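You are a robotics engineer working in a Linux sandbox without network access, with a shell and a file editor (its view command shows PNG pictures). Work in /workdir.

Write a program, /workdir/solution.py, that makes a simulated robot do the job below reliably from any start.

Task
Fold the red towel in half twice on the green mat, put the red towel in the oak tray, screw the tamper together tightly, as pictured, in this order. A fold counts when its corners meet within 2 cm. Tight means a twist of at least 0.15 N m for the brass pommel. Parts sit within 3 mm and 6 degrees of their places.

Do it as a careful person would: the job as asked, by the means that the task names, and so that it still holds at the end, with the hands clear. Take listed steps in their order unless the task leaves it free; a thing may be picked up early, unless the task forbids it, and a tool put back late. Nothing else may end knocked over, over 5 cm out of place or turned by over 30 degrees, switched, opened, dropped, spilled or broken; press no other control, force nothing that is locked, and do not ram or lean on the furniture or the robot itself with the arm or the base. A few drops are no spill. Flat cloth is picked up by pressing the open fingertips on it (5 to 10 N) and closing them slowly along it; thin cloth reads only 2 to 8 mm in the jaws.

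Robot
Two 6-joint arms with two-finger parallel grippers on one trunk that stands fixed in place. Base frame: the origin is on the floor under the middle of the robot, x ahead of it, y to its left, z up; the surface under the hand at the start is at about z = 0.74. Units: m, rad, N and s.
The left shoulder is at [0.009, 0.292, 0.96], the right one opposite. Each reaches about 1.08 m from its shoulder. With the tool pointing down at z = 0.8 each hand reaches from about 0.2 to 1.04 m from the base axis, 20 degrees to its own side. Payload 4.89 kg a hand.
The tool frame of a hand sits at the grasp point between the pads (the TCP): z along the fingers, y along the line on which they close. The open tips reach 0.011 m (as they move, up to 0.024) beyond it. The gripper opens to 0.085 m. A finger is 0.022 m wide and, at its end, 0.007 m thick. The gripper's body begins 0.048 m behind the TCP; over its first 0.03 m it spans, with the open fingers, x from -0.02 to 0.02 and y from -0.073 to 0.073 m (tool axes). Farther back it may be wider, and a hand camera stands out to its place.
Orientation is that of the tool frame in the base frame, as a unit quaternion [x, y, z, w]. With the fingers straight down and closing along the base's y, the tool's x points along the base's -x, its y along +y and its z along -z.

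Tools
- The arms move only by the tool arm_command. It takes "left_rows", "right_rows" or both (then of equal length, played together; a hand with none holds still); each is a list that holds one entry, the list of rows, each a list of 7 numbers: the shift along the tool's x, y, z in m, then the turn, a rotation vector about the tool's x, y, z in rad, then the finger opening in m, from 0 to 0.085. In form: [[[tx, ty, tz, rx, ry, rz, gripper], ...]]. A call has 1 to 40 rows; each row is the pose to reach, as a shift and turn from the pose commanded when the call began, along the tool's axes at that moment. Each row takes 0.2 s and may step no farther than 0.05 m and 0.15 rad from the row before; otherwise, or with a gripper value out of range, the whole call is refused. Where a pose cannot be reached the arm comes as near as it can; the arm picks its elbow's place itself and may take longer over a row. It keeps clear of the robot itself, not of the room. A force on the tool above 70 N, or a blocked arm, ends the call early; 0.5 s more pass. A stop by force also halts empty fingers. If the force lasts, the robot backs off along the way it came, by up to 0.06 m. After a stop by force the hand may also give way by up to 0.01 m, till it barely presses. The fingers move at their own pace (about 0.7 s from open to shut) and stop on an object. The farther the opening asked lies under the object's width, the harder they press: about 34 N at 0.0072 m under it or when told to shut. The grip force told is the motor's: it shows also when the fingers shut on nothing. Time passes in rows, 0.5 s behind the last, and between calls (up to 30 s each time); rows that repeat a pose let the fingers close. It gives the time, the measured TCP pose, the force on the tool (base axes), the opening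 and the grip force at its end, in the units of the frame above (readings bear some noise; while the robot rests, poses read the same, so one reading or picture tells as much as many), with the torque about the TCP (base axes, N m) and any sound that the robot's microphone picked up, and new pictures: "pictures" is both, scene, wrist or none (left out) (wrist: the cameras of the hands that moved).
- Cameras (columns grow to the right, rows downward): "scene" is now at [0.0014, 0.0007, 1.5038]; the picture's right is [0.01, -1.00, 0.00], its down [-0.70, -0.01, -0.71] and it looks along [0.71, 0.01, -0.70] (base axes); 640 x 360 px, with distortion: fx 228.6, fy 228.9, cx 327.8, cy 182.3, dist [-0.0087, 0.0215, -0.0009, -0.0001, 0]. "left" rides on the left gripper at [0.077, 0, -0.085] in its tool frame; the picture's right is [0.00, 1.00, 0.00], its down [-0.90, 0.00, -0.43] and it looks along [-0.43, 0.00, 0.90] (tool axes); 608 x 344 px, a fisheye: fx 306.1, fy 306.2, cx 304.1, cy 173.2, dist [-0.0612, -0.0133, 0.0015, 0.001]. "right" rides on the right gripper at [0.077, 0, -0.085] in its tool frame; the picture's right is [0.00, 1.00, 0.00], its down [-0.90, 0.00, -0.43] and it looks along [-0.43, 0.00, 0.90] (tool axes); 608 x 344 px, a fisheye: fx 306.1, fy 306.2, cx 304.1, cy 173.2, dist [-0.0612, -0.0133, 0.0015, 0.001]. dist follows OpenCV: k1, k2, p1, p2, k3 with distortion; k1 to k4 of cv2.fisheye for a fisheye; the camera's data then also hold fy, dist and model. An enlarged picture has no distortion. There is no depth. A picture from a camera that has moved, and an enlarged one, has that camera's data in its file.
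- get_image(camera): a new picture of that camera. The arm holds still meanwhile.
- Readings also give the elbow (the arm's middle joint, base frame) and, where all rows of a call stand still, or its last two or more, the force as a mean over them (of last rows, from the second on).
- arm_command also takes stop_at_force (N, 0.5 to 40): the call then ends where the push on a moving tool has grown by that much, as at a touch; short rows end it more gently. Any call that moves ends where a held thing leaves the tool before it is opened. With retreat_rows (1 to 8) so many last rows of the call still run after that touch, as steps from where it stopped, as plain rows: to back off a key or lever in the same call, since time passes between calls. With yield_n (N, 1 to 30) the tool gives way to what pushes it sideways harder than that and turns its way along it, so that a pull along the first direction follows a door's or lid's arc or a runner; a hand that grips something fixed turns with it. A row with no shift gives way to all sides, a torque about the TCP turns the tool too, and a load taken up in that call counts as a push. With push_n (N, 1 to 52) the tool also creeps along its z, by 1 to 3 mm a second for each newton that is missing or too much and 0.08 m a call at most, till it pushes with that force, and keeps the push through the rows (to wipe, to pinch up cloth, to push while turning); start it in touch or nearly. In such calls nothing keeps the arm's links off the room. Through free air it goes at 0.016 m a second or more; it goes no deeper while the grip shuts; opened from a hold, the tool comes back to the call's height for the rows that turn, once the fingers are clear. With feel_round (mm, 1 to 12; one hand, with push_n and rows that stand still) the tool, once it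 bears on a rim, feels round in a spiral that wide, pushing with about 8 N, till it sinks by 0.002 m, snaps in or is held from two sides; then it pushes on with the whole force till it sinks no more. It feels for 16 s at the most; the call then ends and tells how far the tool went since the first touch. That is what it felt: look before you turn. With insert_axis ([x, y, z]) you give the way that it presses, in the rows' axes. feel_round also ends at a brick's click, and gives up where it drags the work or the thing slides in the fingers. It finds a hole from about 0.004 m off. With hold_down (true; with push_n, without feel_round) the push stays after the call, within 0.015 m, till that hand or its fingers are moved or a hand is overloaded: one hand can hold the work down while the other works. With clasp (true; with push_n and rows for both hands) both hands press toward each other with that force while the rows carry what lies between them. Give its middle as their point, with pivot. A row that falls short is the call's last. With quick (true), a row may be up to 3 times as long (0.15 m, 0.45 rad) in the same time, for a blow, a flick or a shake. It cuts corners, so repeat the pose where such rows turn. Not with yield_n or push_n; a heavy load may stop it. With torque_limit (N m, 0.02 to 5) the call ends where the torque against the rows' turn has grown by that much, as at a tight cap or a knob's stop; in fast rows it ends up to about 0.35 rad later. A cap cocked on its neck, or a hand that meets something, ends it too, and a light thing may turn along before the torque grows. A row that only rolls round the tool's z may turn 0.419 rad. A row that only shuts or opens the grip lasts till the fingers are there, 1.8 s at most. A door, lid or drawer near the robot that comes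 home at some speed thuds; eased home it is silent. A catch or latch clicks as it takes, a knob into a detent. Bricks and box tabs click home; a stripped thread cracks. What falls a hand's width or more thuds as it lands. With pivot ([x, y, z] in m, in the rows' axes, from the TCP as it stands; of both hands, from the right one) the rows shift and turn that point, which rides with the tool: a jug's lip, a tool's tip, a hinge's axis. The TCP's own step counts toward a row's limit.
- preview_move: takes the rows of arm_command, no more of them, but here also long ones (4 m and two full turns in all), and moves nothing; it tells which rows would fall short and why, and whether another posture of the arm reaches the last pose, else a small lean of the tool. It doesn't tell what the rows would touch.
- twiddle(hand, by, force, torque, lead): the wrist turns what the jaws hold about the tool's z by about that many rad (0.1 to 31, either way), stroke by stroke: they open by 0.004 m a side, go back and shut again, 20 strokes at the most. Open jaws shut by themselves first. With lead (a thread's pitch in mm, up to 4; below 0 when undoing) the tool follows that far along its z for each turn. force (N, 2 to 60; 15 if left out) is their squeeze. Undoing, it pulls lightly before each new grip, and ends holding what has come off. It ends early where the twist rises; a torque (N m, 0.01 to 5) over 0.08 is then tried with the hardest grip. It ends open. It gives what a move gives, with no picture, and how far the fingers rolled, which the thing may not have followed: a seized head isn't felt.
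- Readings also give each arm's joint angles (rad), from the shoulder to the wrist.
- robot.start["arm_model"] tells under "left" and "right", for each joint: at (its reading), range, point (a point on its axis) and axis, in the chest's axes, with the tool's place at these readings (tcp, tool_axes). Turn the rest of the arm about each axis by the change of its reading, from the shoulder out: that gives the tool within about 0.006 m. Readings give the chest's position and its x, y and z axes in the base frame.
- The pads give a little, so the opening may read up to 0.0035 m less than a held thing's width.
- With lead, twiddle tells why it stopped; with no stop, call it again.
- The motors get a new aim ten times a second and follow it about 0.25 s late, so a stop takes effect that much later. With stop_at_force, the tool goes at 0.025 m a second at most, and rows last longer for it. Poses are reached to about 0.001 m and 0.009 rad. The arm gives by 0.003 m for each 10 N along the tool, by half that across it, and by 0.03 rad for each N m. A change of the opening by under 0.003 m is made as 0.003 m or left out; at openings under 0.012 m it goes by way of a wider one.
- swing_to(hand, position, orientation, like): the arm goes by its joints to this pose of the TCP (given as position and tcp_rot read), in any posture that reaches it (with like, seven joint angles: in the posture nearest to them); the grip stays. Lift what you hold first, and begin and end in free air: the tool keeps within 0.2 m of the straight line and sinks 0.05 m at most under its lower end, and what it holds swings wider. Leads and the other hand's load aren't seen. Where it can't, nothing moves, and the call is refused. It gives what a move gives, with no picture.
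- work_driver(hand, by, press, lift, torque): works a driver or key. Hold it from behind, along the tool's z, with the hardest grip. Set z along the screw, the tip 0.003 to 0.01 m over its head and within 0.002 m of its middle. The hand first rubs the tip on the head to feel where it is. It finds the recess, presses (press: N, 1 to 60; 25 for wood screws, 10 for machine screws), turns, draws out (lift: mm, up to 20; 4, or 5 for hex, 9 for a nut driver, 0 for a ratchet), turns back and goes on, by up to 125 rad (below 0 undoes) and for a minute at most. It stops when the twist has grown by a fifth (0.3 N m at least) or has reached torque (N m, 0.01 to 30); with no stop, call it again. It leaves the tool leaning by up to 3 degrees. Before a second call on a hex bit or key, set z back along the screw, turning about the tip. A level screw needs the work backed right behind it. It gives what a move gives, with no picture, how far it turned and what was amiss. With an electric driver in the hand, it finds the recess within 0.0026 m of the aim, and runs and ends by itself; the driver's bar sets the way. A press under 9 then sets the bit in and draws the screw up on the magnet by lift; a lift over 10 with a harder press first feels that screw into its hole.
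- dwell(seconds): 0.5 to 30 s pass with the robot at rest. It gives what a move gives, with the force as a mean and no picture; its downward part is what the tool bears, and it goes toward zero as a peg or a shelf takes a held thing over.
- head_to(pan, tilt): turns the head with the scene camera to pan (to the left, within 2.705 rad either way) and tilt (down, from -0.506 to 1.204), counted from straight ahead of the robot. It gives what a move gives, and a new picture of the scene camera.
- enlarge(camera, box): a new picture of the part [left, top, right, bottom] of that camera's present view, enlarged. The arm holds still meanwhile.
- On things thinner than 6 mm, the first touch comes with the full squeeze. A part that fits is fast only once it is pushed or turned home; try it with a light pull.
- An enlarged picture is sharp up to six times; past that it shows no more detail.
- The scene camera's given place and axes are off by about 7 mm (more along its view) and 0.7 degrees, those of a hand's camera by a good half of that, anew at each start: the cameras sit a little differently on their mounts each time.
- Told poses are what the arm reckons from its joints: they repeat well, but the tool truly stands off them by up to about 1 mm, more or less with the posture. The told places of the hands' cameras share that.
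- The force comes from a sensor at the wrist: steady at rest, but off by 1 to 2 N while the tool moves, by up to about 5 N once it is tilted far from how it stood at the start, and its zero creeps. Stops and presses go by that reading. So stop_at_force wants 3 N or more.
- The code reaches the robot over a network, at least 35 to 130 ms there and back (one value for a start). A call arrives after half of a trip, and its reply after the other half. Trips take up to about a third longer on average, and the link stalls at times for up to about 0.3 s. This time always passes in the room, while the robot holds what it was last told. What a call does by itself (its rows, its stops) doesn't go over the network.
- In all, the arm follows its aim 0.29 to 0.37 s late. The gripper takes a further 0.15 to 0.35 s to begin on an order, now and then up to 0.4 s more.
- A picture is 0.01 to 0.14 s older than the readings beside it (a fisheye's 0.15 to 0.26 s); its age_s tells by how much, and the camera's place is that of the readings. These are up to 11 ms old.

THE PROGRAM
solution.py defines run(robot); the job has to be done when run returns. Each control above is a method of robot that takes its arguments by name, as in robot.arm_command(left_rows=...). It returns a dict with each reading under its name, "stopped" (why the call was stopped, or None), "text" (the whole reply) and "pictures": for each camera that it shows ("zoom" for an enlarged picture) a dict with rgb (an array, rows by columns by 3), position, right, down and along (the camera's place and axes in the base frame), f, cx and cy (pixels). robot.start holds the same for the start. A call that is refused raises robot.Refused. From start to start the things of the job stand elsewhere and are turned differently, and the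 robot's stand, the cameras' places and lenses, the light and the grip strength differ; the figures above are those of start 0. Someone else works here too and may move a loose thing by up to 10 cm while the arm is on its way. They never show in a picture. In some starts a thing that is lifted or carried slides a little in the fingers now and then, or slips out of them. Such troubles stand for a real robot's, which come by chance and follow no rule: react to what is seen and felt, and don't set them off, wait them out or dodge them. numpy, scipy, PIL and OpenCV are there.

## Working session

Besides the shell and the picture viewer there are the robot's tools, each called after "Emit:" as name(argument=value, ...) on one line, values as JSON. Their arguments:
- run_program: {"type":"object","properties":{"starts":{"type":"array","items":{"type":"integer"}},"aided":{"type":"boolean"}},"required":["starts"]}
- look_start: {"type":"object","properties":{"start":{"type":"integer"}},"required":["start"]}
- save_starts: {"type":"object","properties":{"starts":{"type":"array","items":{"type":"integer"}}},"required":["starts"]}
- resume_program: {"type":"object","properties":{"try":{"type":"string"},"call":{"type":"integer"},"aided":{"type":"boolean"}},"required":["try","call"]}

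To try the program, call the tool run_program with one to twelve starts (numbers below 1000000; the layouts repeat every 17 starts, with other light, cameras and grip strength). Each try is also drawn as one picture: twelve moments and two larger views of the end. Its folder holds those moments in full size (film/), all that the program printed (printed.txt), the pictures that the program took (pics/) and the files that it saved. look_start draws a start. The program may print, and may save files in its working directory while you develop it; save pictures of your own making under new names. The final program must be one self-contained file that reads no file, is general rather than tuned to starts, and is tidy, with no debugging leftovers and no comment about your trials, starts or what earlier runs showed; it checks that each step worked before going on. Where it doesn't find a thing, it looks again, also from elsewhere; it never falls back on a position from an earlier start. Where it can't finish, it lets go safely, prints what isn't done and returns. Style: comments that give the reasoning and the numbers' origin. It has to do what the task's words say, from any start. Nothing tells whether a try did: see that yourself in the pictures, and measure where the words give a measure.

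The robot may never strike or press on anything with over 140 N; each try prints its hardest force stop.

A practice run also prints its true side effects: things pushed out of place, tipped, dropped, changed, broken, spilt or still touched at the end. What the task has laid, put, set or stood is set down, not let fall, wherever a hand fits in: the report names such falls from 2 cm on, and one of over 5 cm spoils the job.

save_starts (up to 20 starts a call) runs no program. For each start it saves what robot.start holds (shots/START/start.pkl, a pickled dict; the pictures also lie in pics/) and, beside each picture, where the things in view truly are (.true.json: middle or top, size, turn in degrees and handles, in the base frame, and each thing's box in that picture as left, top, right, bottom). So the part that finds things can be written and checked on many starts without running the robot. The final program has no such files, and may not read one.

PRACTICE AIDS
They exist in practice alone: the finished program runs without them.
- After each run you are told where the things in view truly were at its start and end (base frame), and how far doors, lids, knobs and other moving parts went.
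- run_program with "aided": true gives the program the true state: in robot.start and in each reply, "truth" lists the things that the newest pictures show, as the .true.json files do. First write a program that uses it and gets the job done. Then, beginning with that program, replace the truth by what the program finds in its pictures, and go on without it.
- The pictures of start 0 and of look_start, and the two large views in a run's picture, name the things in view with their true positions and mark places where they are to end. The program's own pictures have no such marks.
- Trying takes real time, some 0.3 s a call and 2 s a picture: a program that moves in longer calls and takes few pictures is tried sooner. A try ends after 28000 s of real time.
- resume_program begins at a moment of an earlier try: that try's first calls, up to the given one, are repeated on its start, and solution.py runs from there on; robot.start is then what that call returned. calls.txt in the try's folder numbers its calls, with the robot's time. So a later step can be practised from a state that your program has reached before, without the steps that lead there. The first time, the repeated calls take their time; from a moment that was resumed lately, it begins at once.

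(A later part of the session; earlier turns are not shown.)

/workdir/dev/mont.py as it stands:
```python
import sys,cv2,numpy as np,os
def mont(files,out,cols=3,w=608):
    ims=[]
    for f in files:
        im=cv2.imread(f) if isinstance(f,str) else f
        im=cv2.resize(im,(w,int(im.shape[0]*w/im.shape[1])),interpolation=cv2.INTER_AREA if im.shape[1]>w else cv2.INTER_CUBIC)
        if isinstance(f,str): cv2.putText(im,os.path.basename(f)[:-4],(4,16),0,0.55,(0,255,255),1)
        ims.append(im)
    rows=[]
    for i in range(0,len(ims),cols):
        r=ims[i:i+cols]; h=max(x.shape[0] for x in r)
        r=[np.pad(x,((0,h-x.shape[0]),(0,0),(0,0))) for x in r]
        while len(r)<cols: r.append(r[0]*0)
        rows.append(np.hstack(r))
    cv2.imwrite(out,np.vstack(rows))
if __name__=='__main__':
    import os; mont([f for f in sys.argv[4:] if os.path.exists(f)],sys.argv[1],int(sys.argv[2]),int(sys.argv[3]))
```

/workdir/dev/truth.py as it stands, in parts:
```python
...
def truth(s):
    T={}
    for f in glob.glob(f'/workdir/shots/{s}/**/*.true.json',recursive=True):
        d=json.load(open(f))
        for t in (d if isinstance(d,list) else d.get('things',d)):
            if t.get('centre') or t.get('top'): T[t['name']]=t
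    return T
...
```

```bash
cd /workdir; cat dev/f_cloth.py
```

```text
# ---------------------------------------------------------------------------- handling cloth

TIP = 0.024     # the shut fingertips lie this far beyond the TCP


def fingertips(arms, hand):
    return arms.pos[hand] + arms.rot[hand].apply([0, 0, TIP])


def span(arms):
    return np.linalg.norm(fingertips(arms, "left") - fingertips(arms, "right"))


def tip_pose(arms, hand, point, yaw, gap=None, lean=0.0):
    """The pose that puts the fingertips at this point."""
    rot = arms.leaning(hand, np.asarray(point) + TIP * UP, yaw, lean)
    return point - rot.apply([0, 0, TIP]), rot, gap


def finger_reach(gap):
    """How far the tips lie beyond the TCP: 0.011 m open, 0.024 m shut, on an arc in between."""
    return TIP - 0.013 * (gap / 0.085) ** 2.3


class Pinch:
    """How a hand takes an edge of cloth: one finger `depth` inside it and one just beyond it,
    closing along `inward`, with the camera turned toward `away` as far as that allows."""

    def __init__(self, arms, hand, tip, away, depth):
        self.hand, self.edge, self.depth, self.cost, self.pins = hand, tip.xy, depth, np.inf, 1
        choices = []
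        for skew, flip, nod in itertools.product(np.arange(-1.2, 1.21, 0.2), (0, np.pi), np.arange(0, 0.7, 0.07)):
            yaw = -SIDE[hand] * 0.8 + wrap(heading(tip.inward) + np.pi / 2 + skew + flip + SIDE[hand] * 0.8)
            if abs(yaw + SIDE[hand] * 0.8) < 2.5:
                choices.append((2 * abs(skew) + 2 * nod + 0.3 * (1 + bearing(yaw) @ away) ** 2, yaw, nod, skew))
        for cost, self.yaw, self.nod, skew in sorted(choices):
            self.inward = bearing(heading(tip.inward) + skew)
            if all(arms.model[hand].reaches(*self.pose(lift)[:2], bend) for lift, bend in ((0, 0.3), (0.09, 0.15))):
                self.cost = cost
                break

    def pose(self, lift=0.0):
        """A nodding finger, 0.022 m wide, touches with one edge; that edge goes to the spot."""
        rot, gap = down(self.yaw, self.nod), self.depth + 0.008
        spot = at(self.edge + self.inward * (self.depth - gap / 2), MAT + 0.002 + lift)
        return spot - rot.apply([min(0.009, 0.05 * self.nod), 0, finger_reach(gap)]), rot, gap


class Ridge(Pinch):
    """Both fingers on the cloth, shutting evenly on a ridge that rises at the tip."""

    def __init__(self, *args):
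        super().__init__(*args)
        self.pins = 0

    def pose(self, lift=0.0):
        rot, gap = down(self.yaw, self.nod), self.depth
        return at(self.edge, MAT + 0.002 + lift) - rot.apply([min(0.009, 0.05 * self.nod), 0, finger_reach(gap)]), rot, gap


def holds(arms, hand, least=0.0006):
    """One layer reads 1.5 mm in the jaws, a hem that is barely caught 1 mm, empty jaws under 0.4 mm."""
    return arms.width(hand) > least


def gather(arms, pinches):
    """Presses the open tips on with 7 N and shuts them slowly. The hand moves along as they shut, so
    that the inner finger pins the cloth and the outer one gathers the edge against it."""
    arms.follow({p.hand: p.pose(0.002) for p in pinches}, settle=1)
    TW(arms, 'down')
    paths = {}
    for p in pinches:
        gap = arms.gap[p.hand]
        steps = np.linspace(gap, 0.014, 5)[1:]
        asked = np.r_[[gap] * 4, steps, 0, 0, 0]
        reached = np.r_[[gap] * 5, steps, 0.007, 0.003]     # the fingers lag by a row
        paths[p.hand] = [(arms.pos[p.hand] + at(p.pins * p.inward * (gap - r) / 2, 0), arms.rot[p.hand], g)
                         for g, r in zip(asked, reached)]
    arms.play(paths, push_n=7)
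    TW(arms, 'shut')
    arms.follow({p.hand: (arms.pos[p.hand] + 0.015 * UP, None, 0) for p in pinches}, settle=1)
    TW(arms, 'up')


def pinch(cell, pinches):
    """Looks again from above each spot, since the towel may have been moved. The camera stands beside
    the closing line, so a raised edge gives no parallax along it."""
    arms = cell.arms
    reply = arms.arrive({p.hand: p.pose(0.09) for p in pinches}, settle=2, pictures="wrist")
    if not reply:
        return False
    for p in pinches:
        top = Top(cell.view(p.hand, reply["pictures"][p.hand]), cell.mat)
        seen = top.tip_near(p.edge)
        LOG('  refine', p.hand, p.edge, seen, 'yaw', p.yaw, 'nod', p.nod); SAVE('hover', top.rgb)
        if seen is None:
            return False
        p.edge = seen
    return catch(arms, pinches)


def catch(arms, pinches):
    """A miss, or a hem barely caught, is tried again a little deeper."""
    empty = list(pinches)
    for _ in range(4):
        gather(arms, empty)
        empty = [p for p in empty if not holds(arms, p.hand, 0.00135)]
        if not empty:
            return True
        for p in empty:
            p.depth += 0.004
        arms.follow({p.hand: p.pose(0.025) for p in empty}, settle=2)
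    let_go(arms, [p.hand for p in pinches])
    return False


def carry(arms, *waypoints, **options):
    """Moves hands that hold cloth, and checks that they still do."""
    reply = arms.follow(*waypoints, **options)
    if reply["stopped"] or not all(holds(arms, h) for h in waypoints[0]):
        TW(arms, 'SLIP')
        raise Mishap("the towel slipped out of the fingers")
    return reply


def let_go(arms, hands):
    arms.follow({h: (None, None, 0.025) for h in hands}, settle=1)
    arms.follow({h: (arms.pos[h] + 0.07 * UP, None, None) for h in hands})


def abreast(cell, along, half, height, across=0.012):
    """Both hands side by side over the mat, jaws in the plane of the cloth, cameras outward."""
    return {h: tip_pose(cell.arms, h, at(cell.mat.point(along, across + SIDE[h] * half), MAT + height),
                        cell.mat.yaw - SIDE[h] * np.pi / 2) for h in HANDS}


def hanging_length(cell, picture):
    """How far the towel hangs below the fingertips, by the head's picture."""
    arms = cell.arms
    left, right = (fingertips(arms, h) for h in HANDS)
    drop = np.arange(0, 0.45, 0.003)
    points = (left + right) / 2 + np.arange(-0.25, 0.25, 0.003)[:, None] * unit(right - left) - drop[:, None, None] * UP
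    view = View(picture)
    sheet = view.sample(points)
    red = red_cloth(sheet, mat_tint(View(cell.robot.start["pictures"]["scene"]).rgb))[0]
    red = largest(morph(red, cv2.MORPH_CLOSE, 4))
    SAVE('sheet', np.hstack([sheet, sheet * red[..., None]]))
    return drop[red.any(1)].max() if red.any() else 0.0


def spread_between(cell, pinches):
    """Lifts the towel by two points, draws it taut, and drags it over the table's front edge
    onto the mat: whatever hangs is pulled out straight and lands with its corners trailing."""
    arms, mat = cell.arms, cell.mat
    ends = {p.hand: p for p in pinches}
    middle, line = (ends["left"].xy + ends["right"].xy) / 2, ends["left"].xy - ends["right"].xy
    half, angle, goal = np.linalg.norm(line) / 2 - 0.003, wrap(heading(line) - mat.yaw - np.pi / 2), mat.point(-0.06, 0.012)
    path = []
    for k, height in ((0.1, 0.12), (0.4, 0.24), (0.7, 0.32), (1.0, 0.36)):
        way = bearing(mat.yaw + np.pi / 2 + (1 - k) * angle)
        path.append({h: tip_pose(arms, h, at(middle + k * (goal - middle) + SIDE[h] * half * way, MAT + height),
                                 p.yaw + k * (mat.yaw - SIDE[h] * np.pi / 2 - p.yaw)) for h, p in ends.items()})
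    arms.follow(*path, settle=1)
    TW(arms, 'lifted')
    reply = arms.follow({h: (arms.pos[h] + at(SIDE[h] * (0.225 - half) * mat.axes[1], 0), None, None) for h in HANDS},
                        step=0.005, stop_at_force=3, pictures="scene")
    TW(arms, 'taut')
    span = np.linalg.norm(fingertips(arms, "left") - fingertips(arms, "right"))
    if not reply["stopped"]:
        lay_from_one(cell, max(HANDS, key=arms.width))
        return None
    length = hanging_length(cell, reply["pictures"]["scene"])
    LOG('span', span, 'length', length)
    SAVE('hang', cell.robot.enlarge(camera='scene', box=[240, 40, 420, 220])['pictures']['zoom']['rgb'])
    half = min(span / 2 - 0.002, mat.half[1] - 0.022)
    end = min(-mat.half[0] + 0.025 + length, mat.half[0] - 0.025)
    extra = max(length - 0.26, 0)
    path = [abreast(cell, cell.front - 0.04, half, min(length + 0.05, 0.36)), abreast(cell, cell.front - 0.04, half, 0.14),
            abreast(cell, cell.front + 0.05, half, 0.05)]
    if extra:
        path += [abreast(cell, end, half, 0.05 + 1.5 * extra), abreast(cell, end - 0.04, half, 0.03)]
    else:
        path += [abreast(cell, end - 0.06, half, 0.02)]
    arms.follow(*path, abreast(cell, end, half, 0.01), step=0.04)
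    TW(arms, 'laid')
    let_go(arms, HANDS)
    return span


def lay_from_one(cell, hand):
    """Drags the towel across the mat from one hand, so that its lowest corner trails."""
    arms, mat, side, other = cell.arms, cell.mat, SIDE[hand], OTHER[hand]
    LOG('one hand', hand)
    arms.follow({hand: tip_pose(arms, hand, at(mat.point(-0.03, -side * 0.12), MAT + 0.44), 0),
                 other: arms.pose(other, at(mat.point(-0.06, -side * 0.42), MAT + 0.3), 0)}, settle=3)
    arms.follow(*[{hand: tip_pose(arms, hand, at(mat.point(-0.03, side * across), MAT + height), 0)}
                  for across, height in ((-0.06, 0.36), (0.15, 0.12), (0.13, 0.04), (0.15, 0.015))], step=0.035)
    let_go(arms, [hand])


def flat_corners(top):
    """The towel's rectangle if it lies open and smooth, else None."""
    box = Rectangle.around(top.outline())
    LOG('box', box.half * 2, box.yaw, 'area', top.area / (LONG * SHORT), 'fill', top.area / (4 * box.half.prod()))
    return box if top.area > 0.93 * LONG * SHORT and top.area > 0.92 * 4 * box.half.prod() else None


def choose_pair(cell, top, random):
    tips, weave, ranked = top.tips(), top.weave(), []
    AID(cell, tips)
    for a, b in itertools.combinations(tips, 2):
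        apart = np.linalg.norm(a.xy - b.xy)
        if apart > 0.15:
            hem = top.runs_along(weave, a.xy, b.xy)
            score = a.corner + b.corner + 2 * min(apart, LONG) / LONG + 2 * np.clip(hem / 0.5, 0, 1) ** 2 * np.clip((apart - 0.25) / 0.06, 0, 1)
            ranked.append((score + random.uniform(0, 0.2), a, b, hem))
    for score, a, b, hem in sorted(ranked, key=lambda r: -r[0]):
        choices = []
        for left, right in ((a, b), (b, a)):
            way = unit(left.xy - right.xy)
            if way[1] > -0.3:
                pinches = [Pinch(cell.arms, h, tip, SIDE[h] * way, *((0.008, 0.035) if tip.corner > 0.5 else (0.016, 0.05)))
                           for h, tip in zip(HANDS, (left, right))]
                choices.append((sum(p.cost for p in pinches) - way[1], pinches))
        cost, pinches = min(choices, key=lambda c: c[0])
        if np.isfinite(cost):
            LOG('pair', a.xy, b.xy, a.corner, b.corner, 'hem', hem, 'score', score, 'cost', cost, [round(p.yaw, 2) for p in pinches])
            MARK(top, tips, pinches)
            return pinches
    return None


def spread(cell, random):
    for _ in range(5):
        top = look_down(cell)
        box = flat_corners(top)
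        if box:
            return top, box
        pinches = choose_pair(cell, top, random)
        if pinches:
            pinch(cell, pinches)
            spread_between(cell, pinches)
        else:
            tip = max(top.tips(), key=lambda t: t.corner - t.angle)
            hand = "left" if tip.xy[1] > 0 else "right"
            pinch(cell, [Pinch(cell.arms, hand, tip, np.array([-1, 0]), 0.016, 0.05)])
            lay_from_one(cell, hand)
    raise Trouble("the towel does not lie open")


def iron(arms, pinches):
    """Lays curled corners flat: the inner finger pins the cloth, and the outer one, tilted 3 mm clear
    of it, sweeps outward over the corner as the jaws open."""
    def pose(p, gap, lift):
        rot = Rot.from_rotvec(0.003 / (gap + 0.007) * np.array([-p.inward[1], p.inward[0], 0])) * down(p.yaw, p.nod)
        spot = at(p.edge + p.inward * (0.045 - gap / 2), MAT + 0.003 + lift)
        return spot - rot.apply([min(0.009, 0.05 * p.nod), 0, finger_reach(gap)]), rot, gap

    asked = np.r_[[0.013] * 4, np.arange(0.019, 0.056, 0.006), 0.055, 0.055]
    if arms.arrive({p.hand: pose(p, asked[0], 0.05) for p in pinches}):
        arms.follow({p.hand: pose(p, asked[0], 0.002) for p in pinches}, settle=1)
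        arms.play({p.hand: [pose(p, reached, 0.002)[:2] + (gap,) for gap, reached in zip(asked, np.r_[asked[0], asked])]
                   for p in pinches}, push_n=5)
        arms.follow({p.hand: (arms.pos[p.hand] + 0.04 * UP, None, None) for p in pinches})
        TW(arms, 'ironed')
```

```bash
cd /workdir; cat dev/g_fold.py dev/x_common.txt dev/exp4.txt dev/z_run.py; cat dev/show.sh dev/tools.py dev/truth.py
```

```text
# ---------------------------------------------------------------------------- folding
#
# A pinch from above takes one layer only. So the first fold ends with the two left corners standing
# out over the table's edge, where a hand can take both by their faces for the second fold.

OVERHANG = 0.02    # enough for a bite of 2 cm, too little to hang down
SKEW = 0.18         # the towel lies turned by this much, which keeps the rest of it on the mat
NEAR, FAR = -1, 1


class Sheet:
    """The towel's four-cornered silhouette. Corners are keyed by (NEAR or FAR, hand), and lie where
    straight lines through the outline, 3 to 9 cm from the corner, meet."""

    def __init__(self, top):
        outline = top.outline()
        self.top, self.box, self.corners, self.blunt = top, Rectangle.around(outline), {}, {}
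        for key in itertools.product((NEAR, FAR), HANDS):
            signs = np.array([key[0], SIDE[key[1]]])
            inside, lines = self.box.half - self.box.local(outline) * signs, []
            for axis in (0, 1):
                hem = inside[(np.abs(inside[:, 1 - axis] - 0.06) < 0.03) & (inside[:, axis] < 0.04)]
                lines.append(np.polyfit(hem[:, 1 - axis], hem[:, axis], 1) if len(hem) > 20 else np.zeros(2))
            meet = np.linalg.solve([[1, -lines[0][0]], [-lines[1][0], 1]], [lines[0][1], lines[1][1]])
            self.corners[key] = self.box.point(*((self.box.half - meet) * signs))
            self.blunt[key] = np.linalg.norm(outline - self.corners[key], axis=1).min()
        LOG('  sheet', self.box.half * 2, self.box.yaw, *[x for k in self.corners for x in (self.corners[k], int(self.blunt[k] * 1000))])

    def hems(self, end, hand):
        """From that corner along the short hem and along the long one."""
        return self.box.axes * [[-end], [-SIDE[hand]]]

    def pinches(self, arms, end, depth):
        return [Pinch(arms, h, Tip(self.corners[end, h], unit(self.hems(end, h).sum(0))), SIDE[h] * self.box.axes[1], depth)
                for h in HANDS]

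    def insets(self):
        """For each corner of the open towel, how far its hems are from their first stripes: 1 or 8 mm
        for a long hem, 14 or 23 mm for a short one. A hem's two ends are averaged."""
        usual = np.array([0.004, 0.019])
        seen = {key: usual + wrap(self.top.stripes(xy, self.hems(*key))[1] - usual, PLAID) for key, xy in self.corners.items()}
        return {(end, h): np.clip([np.mean([seen[end, o][0] for o in HANDS]), np.mean([seen[o, h][1] for o in (NEAR, FAR)])],
                                  usual - 0.005, usual + 0.005) for end, h in seen}


def on_lower_tip(point, rot, gap):
    """The pose that puts the tip of the lower finger, on its inner face, at this point."""
    return point - rot.apply([0, -np.sign(rot.apply([0, 1, 0])[2]) * gap / 2, finger_reach(gap)]), rot, gap


def pitched(yaw, pitch, roll):
    """Fingers pointing toward `yaw` and `pitch` below level. At a roll of +-90 degrees they are one above
    the other, with the camera to their right or left."""
    return Rot.from_rotvec(yaw * UP) * Rot.from_rotvec([0, pitch - np.pi / 2, 0]) * down(roll)


def flattest(arms, poses):
    """The least pitch at which the wrists can take these poses."""
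    for pitch in np.arange(0.45, 1.0, 0.05):
        if all(arms.model[h].reaches(*pose[:2]) for both in poses(pitch) for h, pose in both.items()):
            break
    return pitch


def slide(cell, moves):
    """Presses shut fingertips on the cloth and draws its uppermost layer along: {hand: (spot, shift)}."""
    arms = cell.arms

    def hands(k, height):
        """The cloth stays behind the fingertip by 3 mm and a tenth of the way."""
        return {h: tip_pose(arms, h, at(spot + k * (1.1 * shift + min(0.003, np.linalg.norm(shift)) * unit(shift)), MAT + height),
                            cell.mat.yaw - SIDE[h] * np.pi / 2, 0) for h, (spot, shift) in moves.items()}

    arms.arrive(hands(0, 0.05))
    arms.follow(hands(0, 0.005), settle=1)
    paths = arms.paths([hands(1, 0.005)], 0.008)
    arms.play({h: [hands(0, 0.005)[h]] * 4 + path + path[-1:] for h, path in paths.items()}, push_n=5)
    TW(arms, 'slid')
    arms.follow({h: (arms.pos[h] + 0.05 * UP, None, None) for h in moves})


def spot_inside(cell, corner, hems, shift):
    """A place to press on near this corner that stays on the table while it is shifted."""
    spot = corner + np.array([0.04, 0.033]) @ hems
    return spot + hems[0] * max(0, cell.front + 0.012 - cell.mat.local([spot, spot + 1.1 * shift])[:, 0].min())


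def smooth_corners(cell, sheet):
    """A corner that has been pinched stays curled, which would spoil the fold by up to 2 cm."""
    curled = [[p for p in sheet.pinches(cell.arms, end, 0.04) if sheet.blunt[end, p.hand] > 0.002 or end == FAR] for end in (NEAR, FAR)]
    for pinches in filter(None, curled):
        iron(cell.arms, pinches)
    return Sheet(look_down(cell, -0.07)) if any(curled) else sheet


def fold_lengthwise(cell, sheet):
    """Lifts the towel by the middles of its short hems, so that its halves hang together, and lays them
    on the mat. Then draws them over the table's edge until the hems just stand out over it."""
    arms, mat, axes = cell.arms, cell.mat, sheet.box.axes
    ridges = [Ridge(arms, h, Tip((sheet.corners[NEAR, h] + sheet.corners[FAR, h]) / 2 - SIDE[h] * 0.009 * axes[1], axes[0]),
                    SIDE[h] * axes[1], 0.04) for h in HANDS]
    if not (arms.arrive({p.hand: p.pose(0.06) for p in ridges}) and catch(arms, ridges)):
        raise Mishap("the towel's hems were not caught")
    half = span(arms) / 2
    carry(arms, {h: (arms.pos[h] + 0.06 * UP, None, None) for h in HANDS}, abreast(cell, -0.11, half, 0.15), step=0.03)
    arms.follow(abreast(cell, -0.11, half + 0.008, 0.15), step=0.004, stop_at_force=3)
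    half, end = span(arms) / 2 - 0.001, cell.front - OVERHANG + 0.105
    TW(arms, 'taut')
    carry(arms, *[abreast(cell, along, half, height) for along, height in ((-0.1, 0.1), (-0.03, 0.035), (0.0, 0.008))], step=0.025, settle=3)
    TW(arms, 'on mat')
    carry(arms, *[abreast(cell, along, half, height) for along, height in (
        (-0.04, 0.09), (-0.11, 0.14), (cell.front - 0.035, 0.14), (cell.front - 0.035, 0.07), (cell.front + 0.02, 0.045),
        (end - 0.025, 0.02), (end, 0.008))], step=0.025, settle=1)
    TW(arms, 'laid')
    let_go(arms, HANDS)


def clamp(cell, across):
    """The left hand takes the overhanging hems by their faces: the lower finger goes in beneath them,
    rises along the table's edge to scoop up what droops, and the upper one shuts down on it."""
    arms, mat = cell.arms, cell.mat

    def hand(back, height, pitch, gap):
        return {"left": on_lower_tip(at(mat.point(cell.front - 0.006 - back, across), MAT + height), pitched(mat.yaw, pitch, -np.pi / 2), gap)}

    low = flattest(arms, lambda pitch: [hand(0.05, -0.035, pitch, 0.07), hand(0, 0, pitch, 0)])
    arms.arrive(hand(0.06, 0.05, low + 0.2, 0.07))
    arms.follow(hand(0.055, -0.035, low, 0.07), hand(0, -0.035, low, 0.07), hand(0, -0.004, low, 0.07), step=0.025)
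    arms.follow(hand(0, 0, low, 0), step=0.009, settle=2)
    TW(arms, 'clamped')
    if not holds(arms, "left", 0.0019):     # two layers read 2.4 mm
        raise Mishap("the two hems were not both caught")


def fold_across(cell, strip):
    """Lifts the strip by the middles of its crease and of its hems, and lays it down toward the left."""
    arms, mat, axes = cell.arms, cell.mat, strip.box.axes
    middle = {end: (strip.corners[end, "left"] + strip.corners[end, "right"]) / 2 for end in (NEAR, FAR)}
    # The fold forms round the left side of the clamp's lower finger: half of 22 mm and of its thickness off.
    clamp(cell, mat.local(middle[NEAR])[1] - 0.015)
    ridge = Ridge(arms, "right", Tip(middle[FAR] - 0.009 * axes[0], axes[1]), axes[0], 0.04)
    LOG('  ridge', ridge.yaw, ridge.nod)
    if not (arms.arrive({"right": ridge.pose(0.06)}) and catch(arms, [ridge])):
        raise Mishap("the crease was not caught")
    start, rots = {h: fingertips(arms, h) for h in HANDS}, dict(arms.rot)
    centre = mat.local(start["right"])

    def hands(along, across, height, gap=0, apart=0.0):
        """The crease's end goes to this place; the hands keep their turns and their distance."""
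        shift = mat.point(along, across) - start["right"][:2]
        spot = {h: at(start[h][:2] + shift - SIDE[h] * apart * axes[0], MAT + height) for h in HANDS}
        return {"left": on_lower_tip(spot["left"] + 0.006 * UP, rots["left"], gap),
                "right": (spot["right"] - rots["right"].apply([0, 0, TIP]), rots["right"], gap)}

    path = [hands(centre[0] + 0.01, centre[1], 0.1), hands(-0.02, centre[1] - 0.03, 0.19), hands(-0.01, -0.11, 0.2)]
    LOG('  free', arms.free(*path))
    carry(arms, *path, step=0.025, settle=2)
    TW(arms, 'hanging')
    carry(arms, hands(-0.01, -0.07, 0.145), hands(-0.01, 0.01, 0.07), hands(-0.01, 0.08, 0.025), hands(-0.01, 0.115, 0.01), step=0.02, settle=1)
    TW(arms, 'fold2')
    arms.follow(hands(-0.01, 0.115, 0.01, 0.025), step=0.012, settle=2)
    TW(arms, 'open')
    arms.follow({"left": hands(-0.01, 0.115, 0.012, 0.025, 0.035)["left"], "right": hands(-0.01, 0.115, 0.06, 0.025)["right"]},
                hands(-0.01, 0.115, 0.1, 0.025, 0.035), step=0.015)
    TW(arms, 'free')


def carry_to_tray(cell, packet, tray):
    """Takes the folded towel by its last crease and lays it in the tray, hems first at the far end."""
    arms, axes = cell.arms, packet.box.axes
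    middle = (packet.corners[NEAR, "left"] + packet.corners[FAR, "left"]) / 2
    crease = Pinch(arms, "left", Tip(middle, -axes[1]), -axes[0], 0.036)
    if not (arms.arrive({"left": crease.pose(0.06)}) and catch(arms, [crease])):
        raise Mishap("the folded towel was not caught")

    def hand(along, height, pitch, gap=0):
        return {"left": on_lower_tip(at(tray.point(along, 0), TABLE + 0.006 + height), pitched(tray.yaw, pitch, np.pi / 2), gap)}

    start = fingertips(arms, "left")
    carry(arms, *[{"left": tip_pose(arms, "left", start + at(-back * axes[1], rise), crease.yaw)} for back, rise in ((0.02, 0.07), (0.09, 0.15), (0.1, 0.21))],
          hand(0.07, 0.21, 1.45), step=0.025, settle=2)
    TW(arms, 'over tray')
    carry(arms, hand(0.07, 0.15, 1.45), hand(0.03, 0.1, 1.3), hand(-0.03, 0.045, 1.0), hand(-0.06, 0.018, 0.85), step=0.02, settle=1)
    TW(arms, 'in tray')
    arms.follow(hand(-0.06, 0.018, 0.85, 0.035), step=0.012, settle=2)
    TW(arms, 'open')
    arms.follow(hand(-0.09, 0.045, 0.85, 0.035), hand(-0.11, 0.12, 1.1, 0.035), step=0.015)
    TW(arms, 'free')
import os
def claim():
    for i in range(1000):
        try:
            os.mkdir(f'/workdir/dev/claims/{i}'); return i
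        except FileExistsError: pass
        except Exception as e:
            LOG('claim failed',e); return 0
def resumed(robot,run):
    cell=Cell(robot); cell.mat=Rectangle(run[0],[0.15,0.215],run[1]); cell.front=-0.176
    cell.mount={'left':np.array(run[2])/1000,'right':np.array(run[3])/1000}
    return cell
R7_3=([0.746,-0.096],-0.002,[-5.555, -2.473, 0.869, 0.195, 1.807, -1.929],[3.814, 2.517, -5.103, -3.939, -2.375, 1.584])
def zoom(cell,p,tag):
    c=View(cell.robot.get_image(camera='scene')['pictures']['scene']).pixels(p)
    SAVE(tag,cell.robot.enlarge(camera='scene',box=[int(c[0]-40),int(c[1]-25),int(c[0]+40),int(c[1]+25)])['pictures']['zoom']['rgb'])
def pat(cell,hand,xy,push=5):
    arms=cell.arms; p,R,_=tip_pose(arms,hand,at(xy,MAT+0.004),0)
    arms.follow({hand:(p+0.04*UP,R,0)},{hand:(p,R,0)},settle=1)
    arms.play({hand:[(p,R,0)]*4},push_n=push); TW(arms,'pat')
    arms.go(hand,p+0.04*UP,settle=3); TW(arms,'patted')
def run(robot):
    cell=resumed(robot,R7_3); arms=cell.arms
    sheet=Sheet(look_down(cell,-0.08))
    fold_lengthwise(cell,sheet)
    strip=Sheet(look_down(cell,-0.1))
    zoom(cell,at(strip.box.centre,MAT),'z')
    fold_across(cell,strip)
    packet=Sheet(look_down(cell,-0.1))
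    zoom(cell,at(packet.box.centre,MAT),'z')
    tray=Rectangle([0.723,0.239],[0.108,0.08],np.radians(-1))
    carry_to_tray(cell,packet,tray)
    arms.go('left',*arms.pose('left',at(tray.centre-[0.03,0],MAT+0.25),0,0.085),settle=2); TW(arms,'end')
    SAVE('z',cell.view('left').rgb)
    zoom(cell,at(tray.centre,MAT),'z')


def run(robot):
    cell = Cell(robot)
    TW(cell.arms, 'start')
    cell.survey()
    try:
        top, box = spread(cell, np.random.default_rng(0))
        fold_lengthwise(cell, top, box)
        top = look_down(cell)
        fold_across(cell, top, Rectangle.around(top.outline()))
        top = look_down(cell)
        t = TRUE(robot.start, 'towel tray')
        carry_to_tray(cell, top, Rectangle.around(top.outline()), Rectangle(t['top'][:2], [0.108, 0.08], wrap(np.radians(t['yaw']), np.pi / 2)))
    except Trouble as trouble:
        print(trouble)
#!/bin/bash
# show.sh run [cols width patterns...]
cd /workdir/runs/$1*/ || exit; cut -c1-210 log.txt | grep -v '^box\|\] down\|\] up'; tail -3 printed.txt
rm -f /tmp/m.png; c=${2:-4}; w=${3:-400}; shift; shift; shift
python3 /workdir/dev/mont.py /tmp/m.png $c $w $(ls ${@:-d*top.jpg d*z.jpg} 2>/dev/null)
import json,glob,sys,re,pickle,os
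def LOG(*a): print(*[np.round(x,4).tolist() if isinstance(x,(np.ndarray,float,np.floating)) else x for x in a])
def SAVE(*a): pass
def TW(*a): pass
def TRUE(*a): pass
exec(''.join(open(f).read() for f in sorted(glob.glob('/workdir/dev/[a-y]_*.py'))))
sys.path.insert(0,'/workdir/dev')
from mont import mont
def loadpic(f):
    d=json.load(open(f[:-3]+'json')); d['rgb']=cv2.imread(f)[...,::-1].copy(); return d
import json,glob,numpy as np
def truth(s):
    T={}
    for f in glob.glob(f'/workdir/shots/{s}/**/*.true.json',recursive=True):
        d=json.load(open(f))
        for t in (d if isinstance(d,list) else d.get('things',d)):
            if t.get('centre') or t.get('top'): T[t['name']]=t
    return T
if __name__=='__main__':
  for s in range(17):
    T=truth(s)
    m=np.array(T['green mat']['top'])
    def r(n):
        if n not in T: return '      -       '
        p=np.array(T[n].get('centre') or T[n].get('top'))-m; return f'({p[0]:+.3f},{p[1]:+.3f})'
    print(f'{s:2d}',m[:2],'disc',r('tamping disc'),'collar',r('blue levelling collar'),'grip',r('walnut tamper grip'),'pommel',r('brass pommel'),'tray',r('oak tray'),'towel',r('red towel'))
```

View /workdir/start0/pics/000_scene.png

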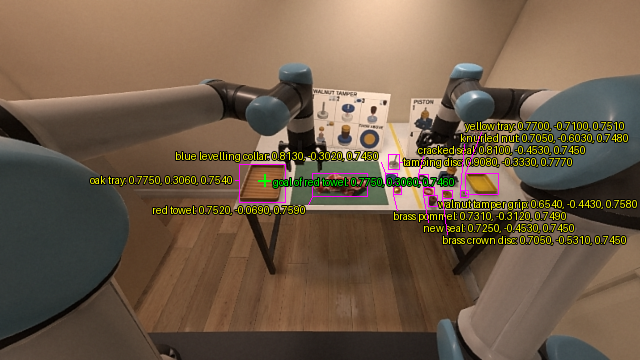

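```bash
cd /workdir; python3 dev/truth.py; python3 -c "
import sys; sys.path.insert(0,'dev')
from truth import truth
T=truth(0)
for k,v in T.items(): print(v)
"; ls runs; ls runs/002*/ runs/002*/pics | head -60
```

```text
 0 [ 0.795 -0.045] disc (+0.113,-0.288) collar (+0.018,-0.257) grip (-0.141,-0.398) pommel (-0.064,-0.267) tray (-0.020,+0.351) towel (-0.043,-0.024)
 1 [0.845 0.005] disc (-0.031,-0.326) collar (+0.067,-0.234) grip (+0.090,-0.335) pommel (-0.125,-0.241) tray (-0.003,+0.331) towel (-0.015,-0.018)
 2 [0.845 0.005] disc (+0.110,-0.308) collar (+0.032,-0.257) grip (-0.125,-0.265) pommel (-0.061,-0.317) tray (-0.031,+0.342) towel (+0.017,+0.056)
 3 [ 0.745 -0.095] disc (+0.312,-0.235) collar (-0.090,-0.262) grip (+0.082,-0.379) pommel (+0.013,-0.267) tray (-0.022,+0.334) towel (+0.038,+0.007)
 4 [ 0.795 -0.045] disc (+0.149,-0.298) collar (+0.046,-0.244) grip (-0.067,-0.250) pommel (-0.067,-0.310) tray       -        towel (+0.019,+0.079)
 5 [0.745 0.005] disc (+0.163,-0.189) collar (+0.038,-0.271) grip (+0.115,-0.339) pommel (-0.131,-0.309) tray (+0.010,+0.337) towel (+0.027,-0.007)
 6 [0.845 0.005] disc (+0.198,-0.289) collar (+0.036,-0.301) grip (-0.115,-0.265) pommel (-0.082,-0.338) tray       -        towel (+0.037,+0.055)
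 7 [0.745 0.005] disc (-0.088,-0.240) collar (+0.253,-0.170) grip (+0.096,-0.300) pommel (-0.148,-0.348) tray (-0.038,+0.324) towel (+0.001,+0.002)
 8 [0.745 0.005] disc (+0.172,-0.289) collar (+0.007,-0.322) grip (+0.091,-0.271) pommel (-0.066,-0.240) tray (-0.032,+0.323) towel (+0.018,+0.002)
 9 [0.745 0.005] disc (+0.195,-0.203) collar (+0.028,-0.308) grip (-0.094,-0.275) pommel (+0.301,-0.184) tray (+0.054,+0.337) towel (+0.021,-0.004)
10 [0.845 0.005] disc (+0.131,-0.306) collar (+0.030,-0.309) grip (-0.062,-0.332) pommel (-0.095,-0.267) tray (-0.017,+0.319) towel (+0.058,-0.002)
11 [ 0.795 -0.045] disc (+0.099,-0.311) collar (+0.157,-0.084) grip (-0.009,-0.265) pommel (-0.112,-0.288) tray (+0.061,+0.332) towel (-0.019,+0.015)
12 [ 0.745 -0.045] disc (-0.123,-0.310) collar (+0.259,-0.207) grip (+0.133,-0.295) pommel (+0.002,-0.278) tray (-0.020,+0.349) towel (+0.039,+0.006)
13 [ 0.745 -0.095] disc (+0.166,-0.258) collar (-0.037,-0.281) grip (+0.092,-0.293) pommel (-0.139,-0.342) tray (-0.030,+0.331) towel (+0.023,+0.001)
14 [0.745 0.005] disc (+0.164,-0.274) collar (+0.020,-0.281) grip (-0.057,-0.277) pommel (+0.114,-0.347) tray (-0.020,+0.330) towel (-0.014,-0.003)
15 [0.745 0.005] disc (-0.034,-0.325) collar (+0.063,-0.284) grip (+0.195,-0.077) pommel (+0.151,-0.262) tray (+0.001,+0.328) towel (+0.053,+0.023)
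16 [ 0.745 -0.095] disc (+0.096,-0.235) collar (+0.198,-0.301) grip (-0.089,-0.226) pommel (+0.000,-0.286) tray (+0.019,+0.336) towel (+0.009,-0.034)
{'name': 'red towel', 'centre': [0.752, -0.069, 0.759], 'corners': [[0.753, 0.078, 0.752], [0.709, 0.045, 0.743], [0.736, -0.168, 0.756], [0.823, -0.126, 0.743]], 'top_z': 0.799, 'own_corners': [[0.696, -0.089, 0.743], [0.788, -0.161, 0.748], [0.823, -0.126, 0.743], [0.709, 0.045, 0.743]], 'lies_open': 0.23, 'box': [148, 199, 304, 278]}
{'name': 'green mat', 'top': [0.795, -0.045, 0.742], 'size': [0.424, 0.294], 'yaw': -90.0}
{'name': 'towel tray', 'top': [0.775, 0.306, 0.746], 'size': [0.16, 0.216], 'yaw': -90.0}
{'name': 'tamping disc', 'centre': [0.908, -0.333, 0.777], 'size': [0.049, 0.049, 0.074], 'yaw': -94.0, 'tilt': 0, 'foot_top_z': [0.74, 0.814], 'box': [95, 268, 130, 310]}
{'name': 'blue levelling collar', 'centre': [0.813, -0.302, 0.745], 'size': [0.058, 0.055, 0.01], 'yaw': 6.0, 'tilt': 0, 'foot_top_z': [0.74, 0.75], 'box': [96, 234, 123, 263]}
{'name': 'walnut tamper grip', 'centre': [0.654, -0.443, 0.758], 'size': [0.034, 0.032, 0.036], 'yaw': -44.0, 'tilt': 0, 'foot_top_z': [0.74, 0.776], 'box': [31, 168, 48, 190]}
{'name': 'brass pommel', 'centre': [0.731, -0.312, 0.749], 'size': [0.034, 0.033, 0.018], 'yaw': -172.0, 'tilt': 0, 'foot_top_z': [0.74, 0.758], 'box': [83, 203, 101, 223]}
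{'name': 'new seal', 'centre': [0.725, -0.453, 0.745], 'size': [0.044, 0.044, 0.01], 'yaw': -90.0, 'tilt': 0, 'foot_top_z': [0.74, 0.75], 'box': [44, 194, 59, 216]}
{'name': 'cracked seal', 'centre': [0.81, -0.453, 0.745], 'size': [0.044, 0.044, 0.01], 'yaw': -90.0, 'tilt': 0, 'foot_top_z': [0.74, 0.75], 'box': [56, 228, 72, 249]}
{'name': 'brass crown disc', 'centre': [0.705, -0.531, 0.745], 'size': [0.041, 0.039, 0.01], 'yaw': -90.0, 'tilt': 0, 'foot_top_z': [0.74, 0.75], 'box': [26, 185, 38, 205]}
{'name': 'knurled nut', 'centre': [0.705, -0.603, 0.748], 'size': [0.03, 0.029, 0.016], 'yaw': -90.0, 'tilt': 0, 'foot_top_z': [0.74, 0.756], 'box': [14, 187, 23, 202]}
{'name': 'yellow tray', 'centre': [0.77, -0.71, 0.751], 'size': [0.095, 0.12, 0.022], 'yaw': -90.0, 'tilt': 0, 'foot_top_z': [0.74, 0.762], 'box': [-3, 192, 27, 238]}
{'name': 'oak tray', 'centre': [0.775, 0.306, 0.754], 'size': [0.172, 0.228, 0.028], 'yaw': -90.0, 'tilt': 0, 'foot_top_z': [0.74, 0.768], 'box': [383, 179, 505, 301]}
002_start0
003_start0
004_start11
004_start2
004_start4
004_start7
005_start0
005_start13
005_start16
005_start2
005_start4
005_start7
006_start7
007_start0
007_start1
007_start2
007_start3
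007_start4
007_start5
007_start6
007_start7
008_start3
009_start3
010_start3
011_start3
012_start3
013_start3
014_start3
015_start3
016_start3
017_start3
018_start3
019_start3
020_start3
021_start3
022_start3
023_start3
024_start3
025_start3
026_start3
027_start3
028_start3
029_start3
030_start3
031_start3
032_start3
033_start3
034_start3
035_start3
036_start3
037_start3
038_start3
039_start3
runs/002_start0/:
calls.txt
film
film.png
pics
printed.txt
solution.py

runs/002_start0/pics:
000_left.json
000_left.png
000_right.json
000_right.png
000_scene.json
000_scene.png
002_zoom.json
002_zoom.png
003_zoom.json
003_zoom.png
004_left.json
004_left.png
006_left.json
006_left.png
006_scene.json
006_scene.png
007_zoom.json
007_zoom.png
009_right.json
009_right.png
011_zoom.json
011_zoom.png
012_right.json
012_right.png
013_zoom.json
013_zoom.png
014_right.json
014_right.png
015_zoom.json
015_zoom.png
016_right.json
016_right.png
018_zoom.json
018_zoom.png
```

View /workdir/shots/0/pics/000_right.png

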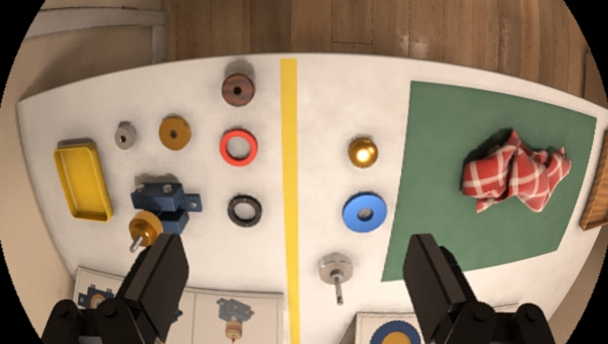

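```bash
cd /workdir; ls runs/002*/pics; python3 dev/mont.py /tmp/m.png 3 600 runs/002_start0/pics/*zoom.png
```

```text
000_left.json
000_left.png
000_right.json
000_right.png
000_scene.json
000_scene.png
002_zoom.json
002_zoom.png
003_zoom.json
003_zoom.png
004_left.json
004_left.png
006_left.json
006_left.png
006_scene.json
006_scene.png
007_zoom.json
007_zoom.png
009_right.json
009_right.png
011_zoom.json
011_zoom.png
012_right.json
012_right.png
013_zoom.json
013_zoom.png
014_right.json
014_right.png
015_zoom.json
015_zoom.png
016_right.json
016_right.png
018_zoom.json
018_zoom.png
```

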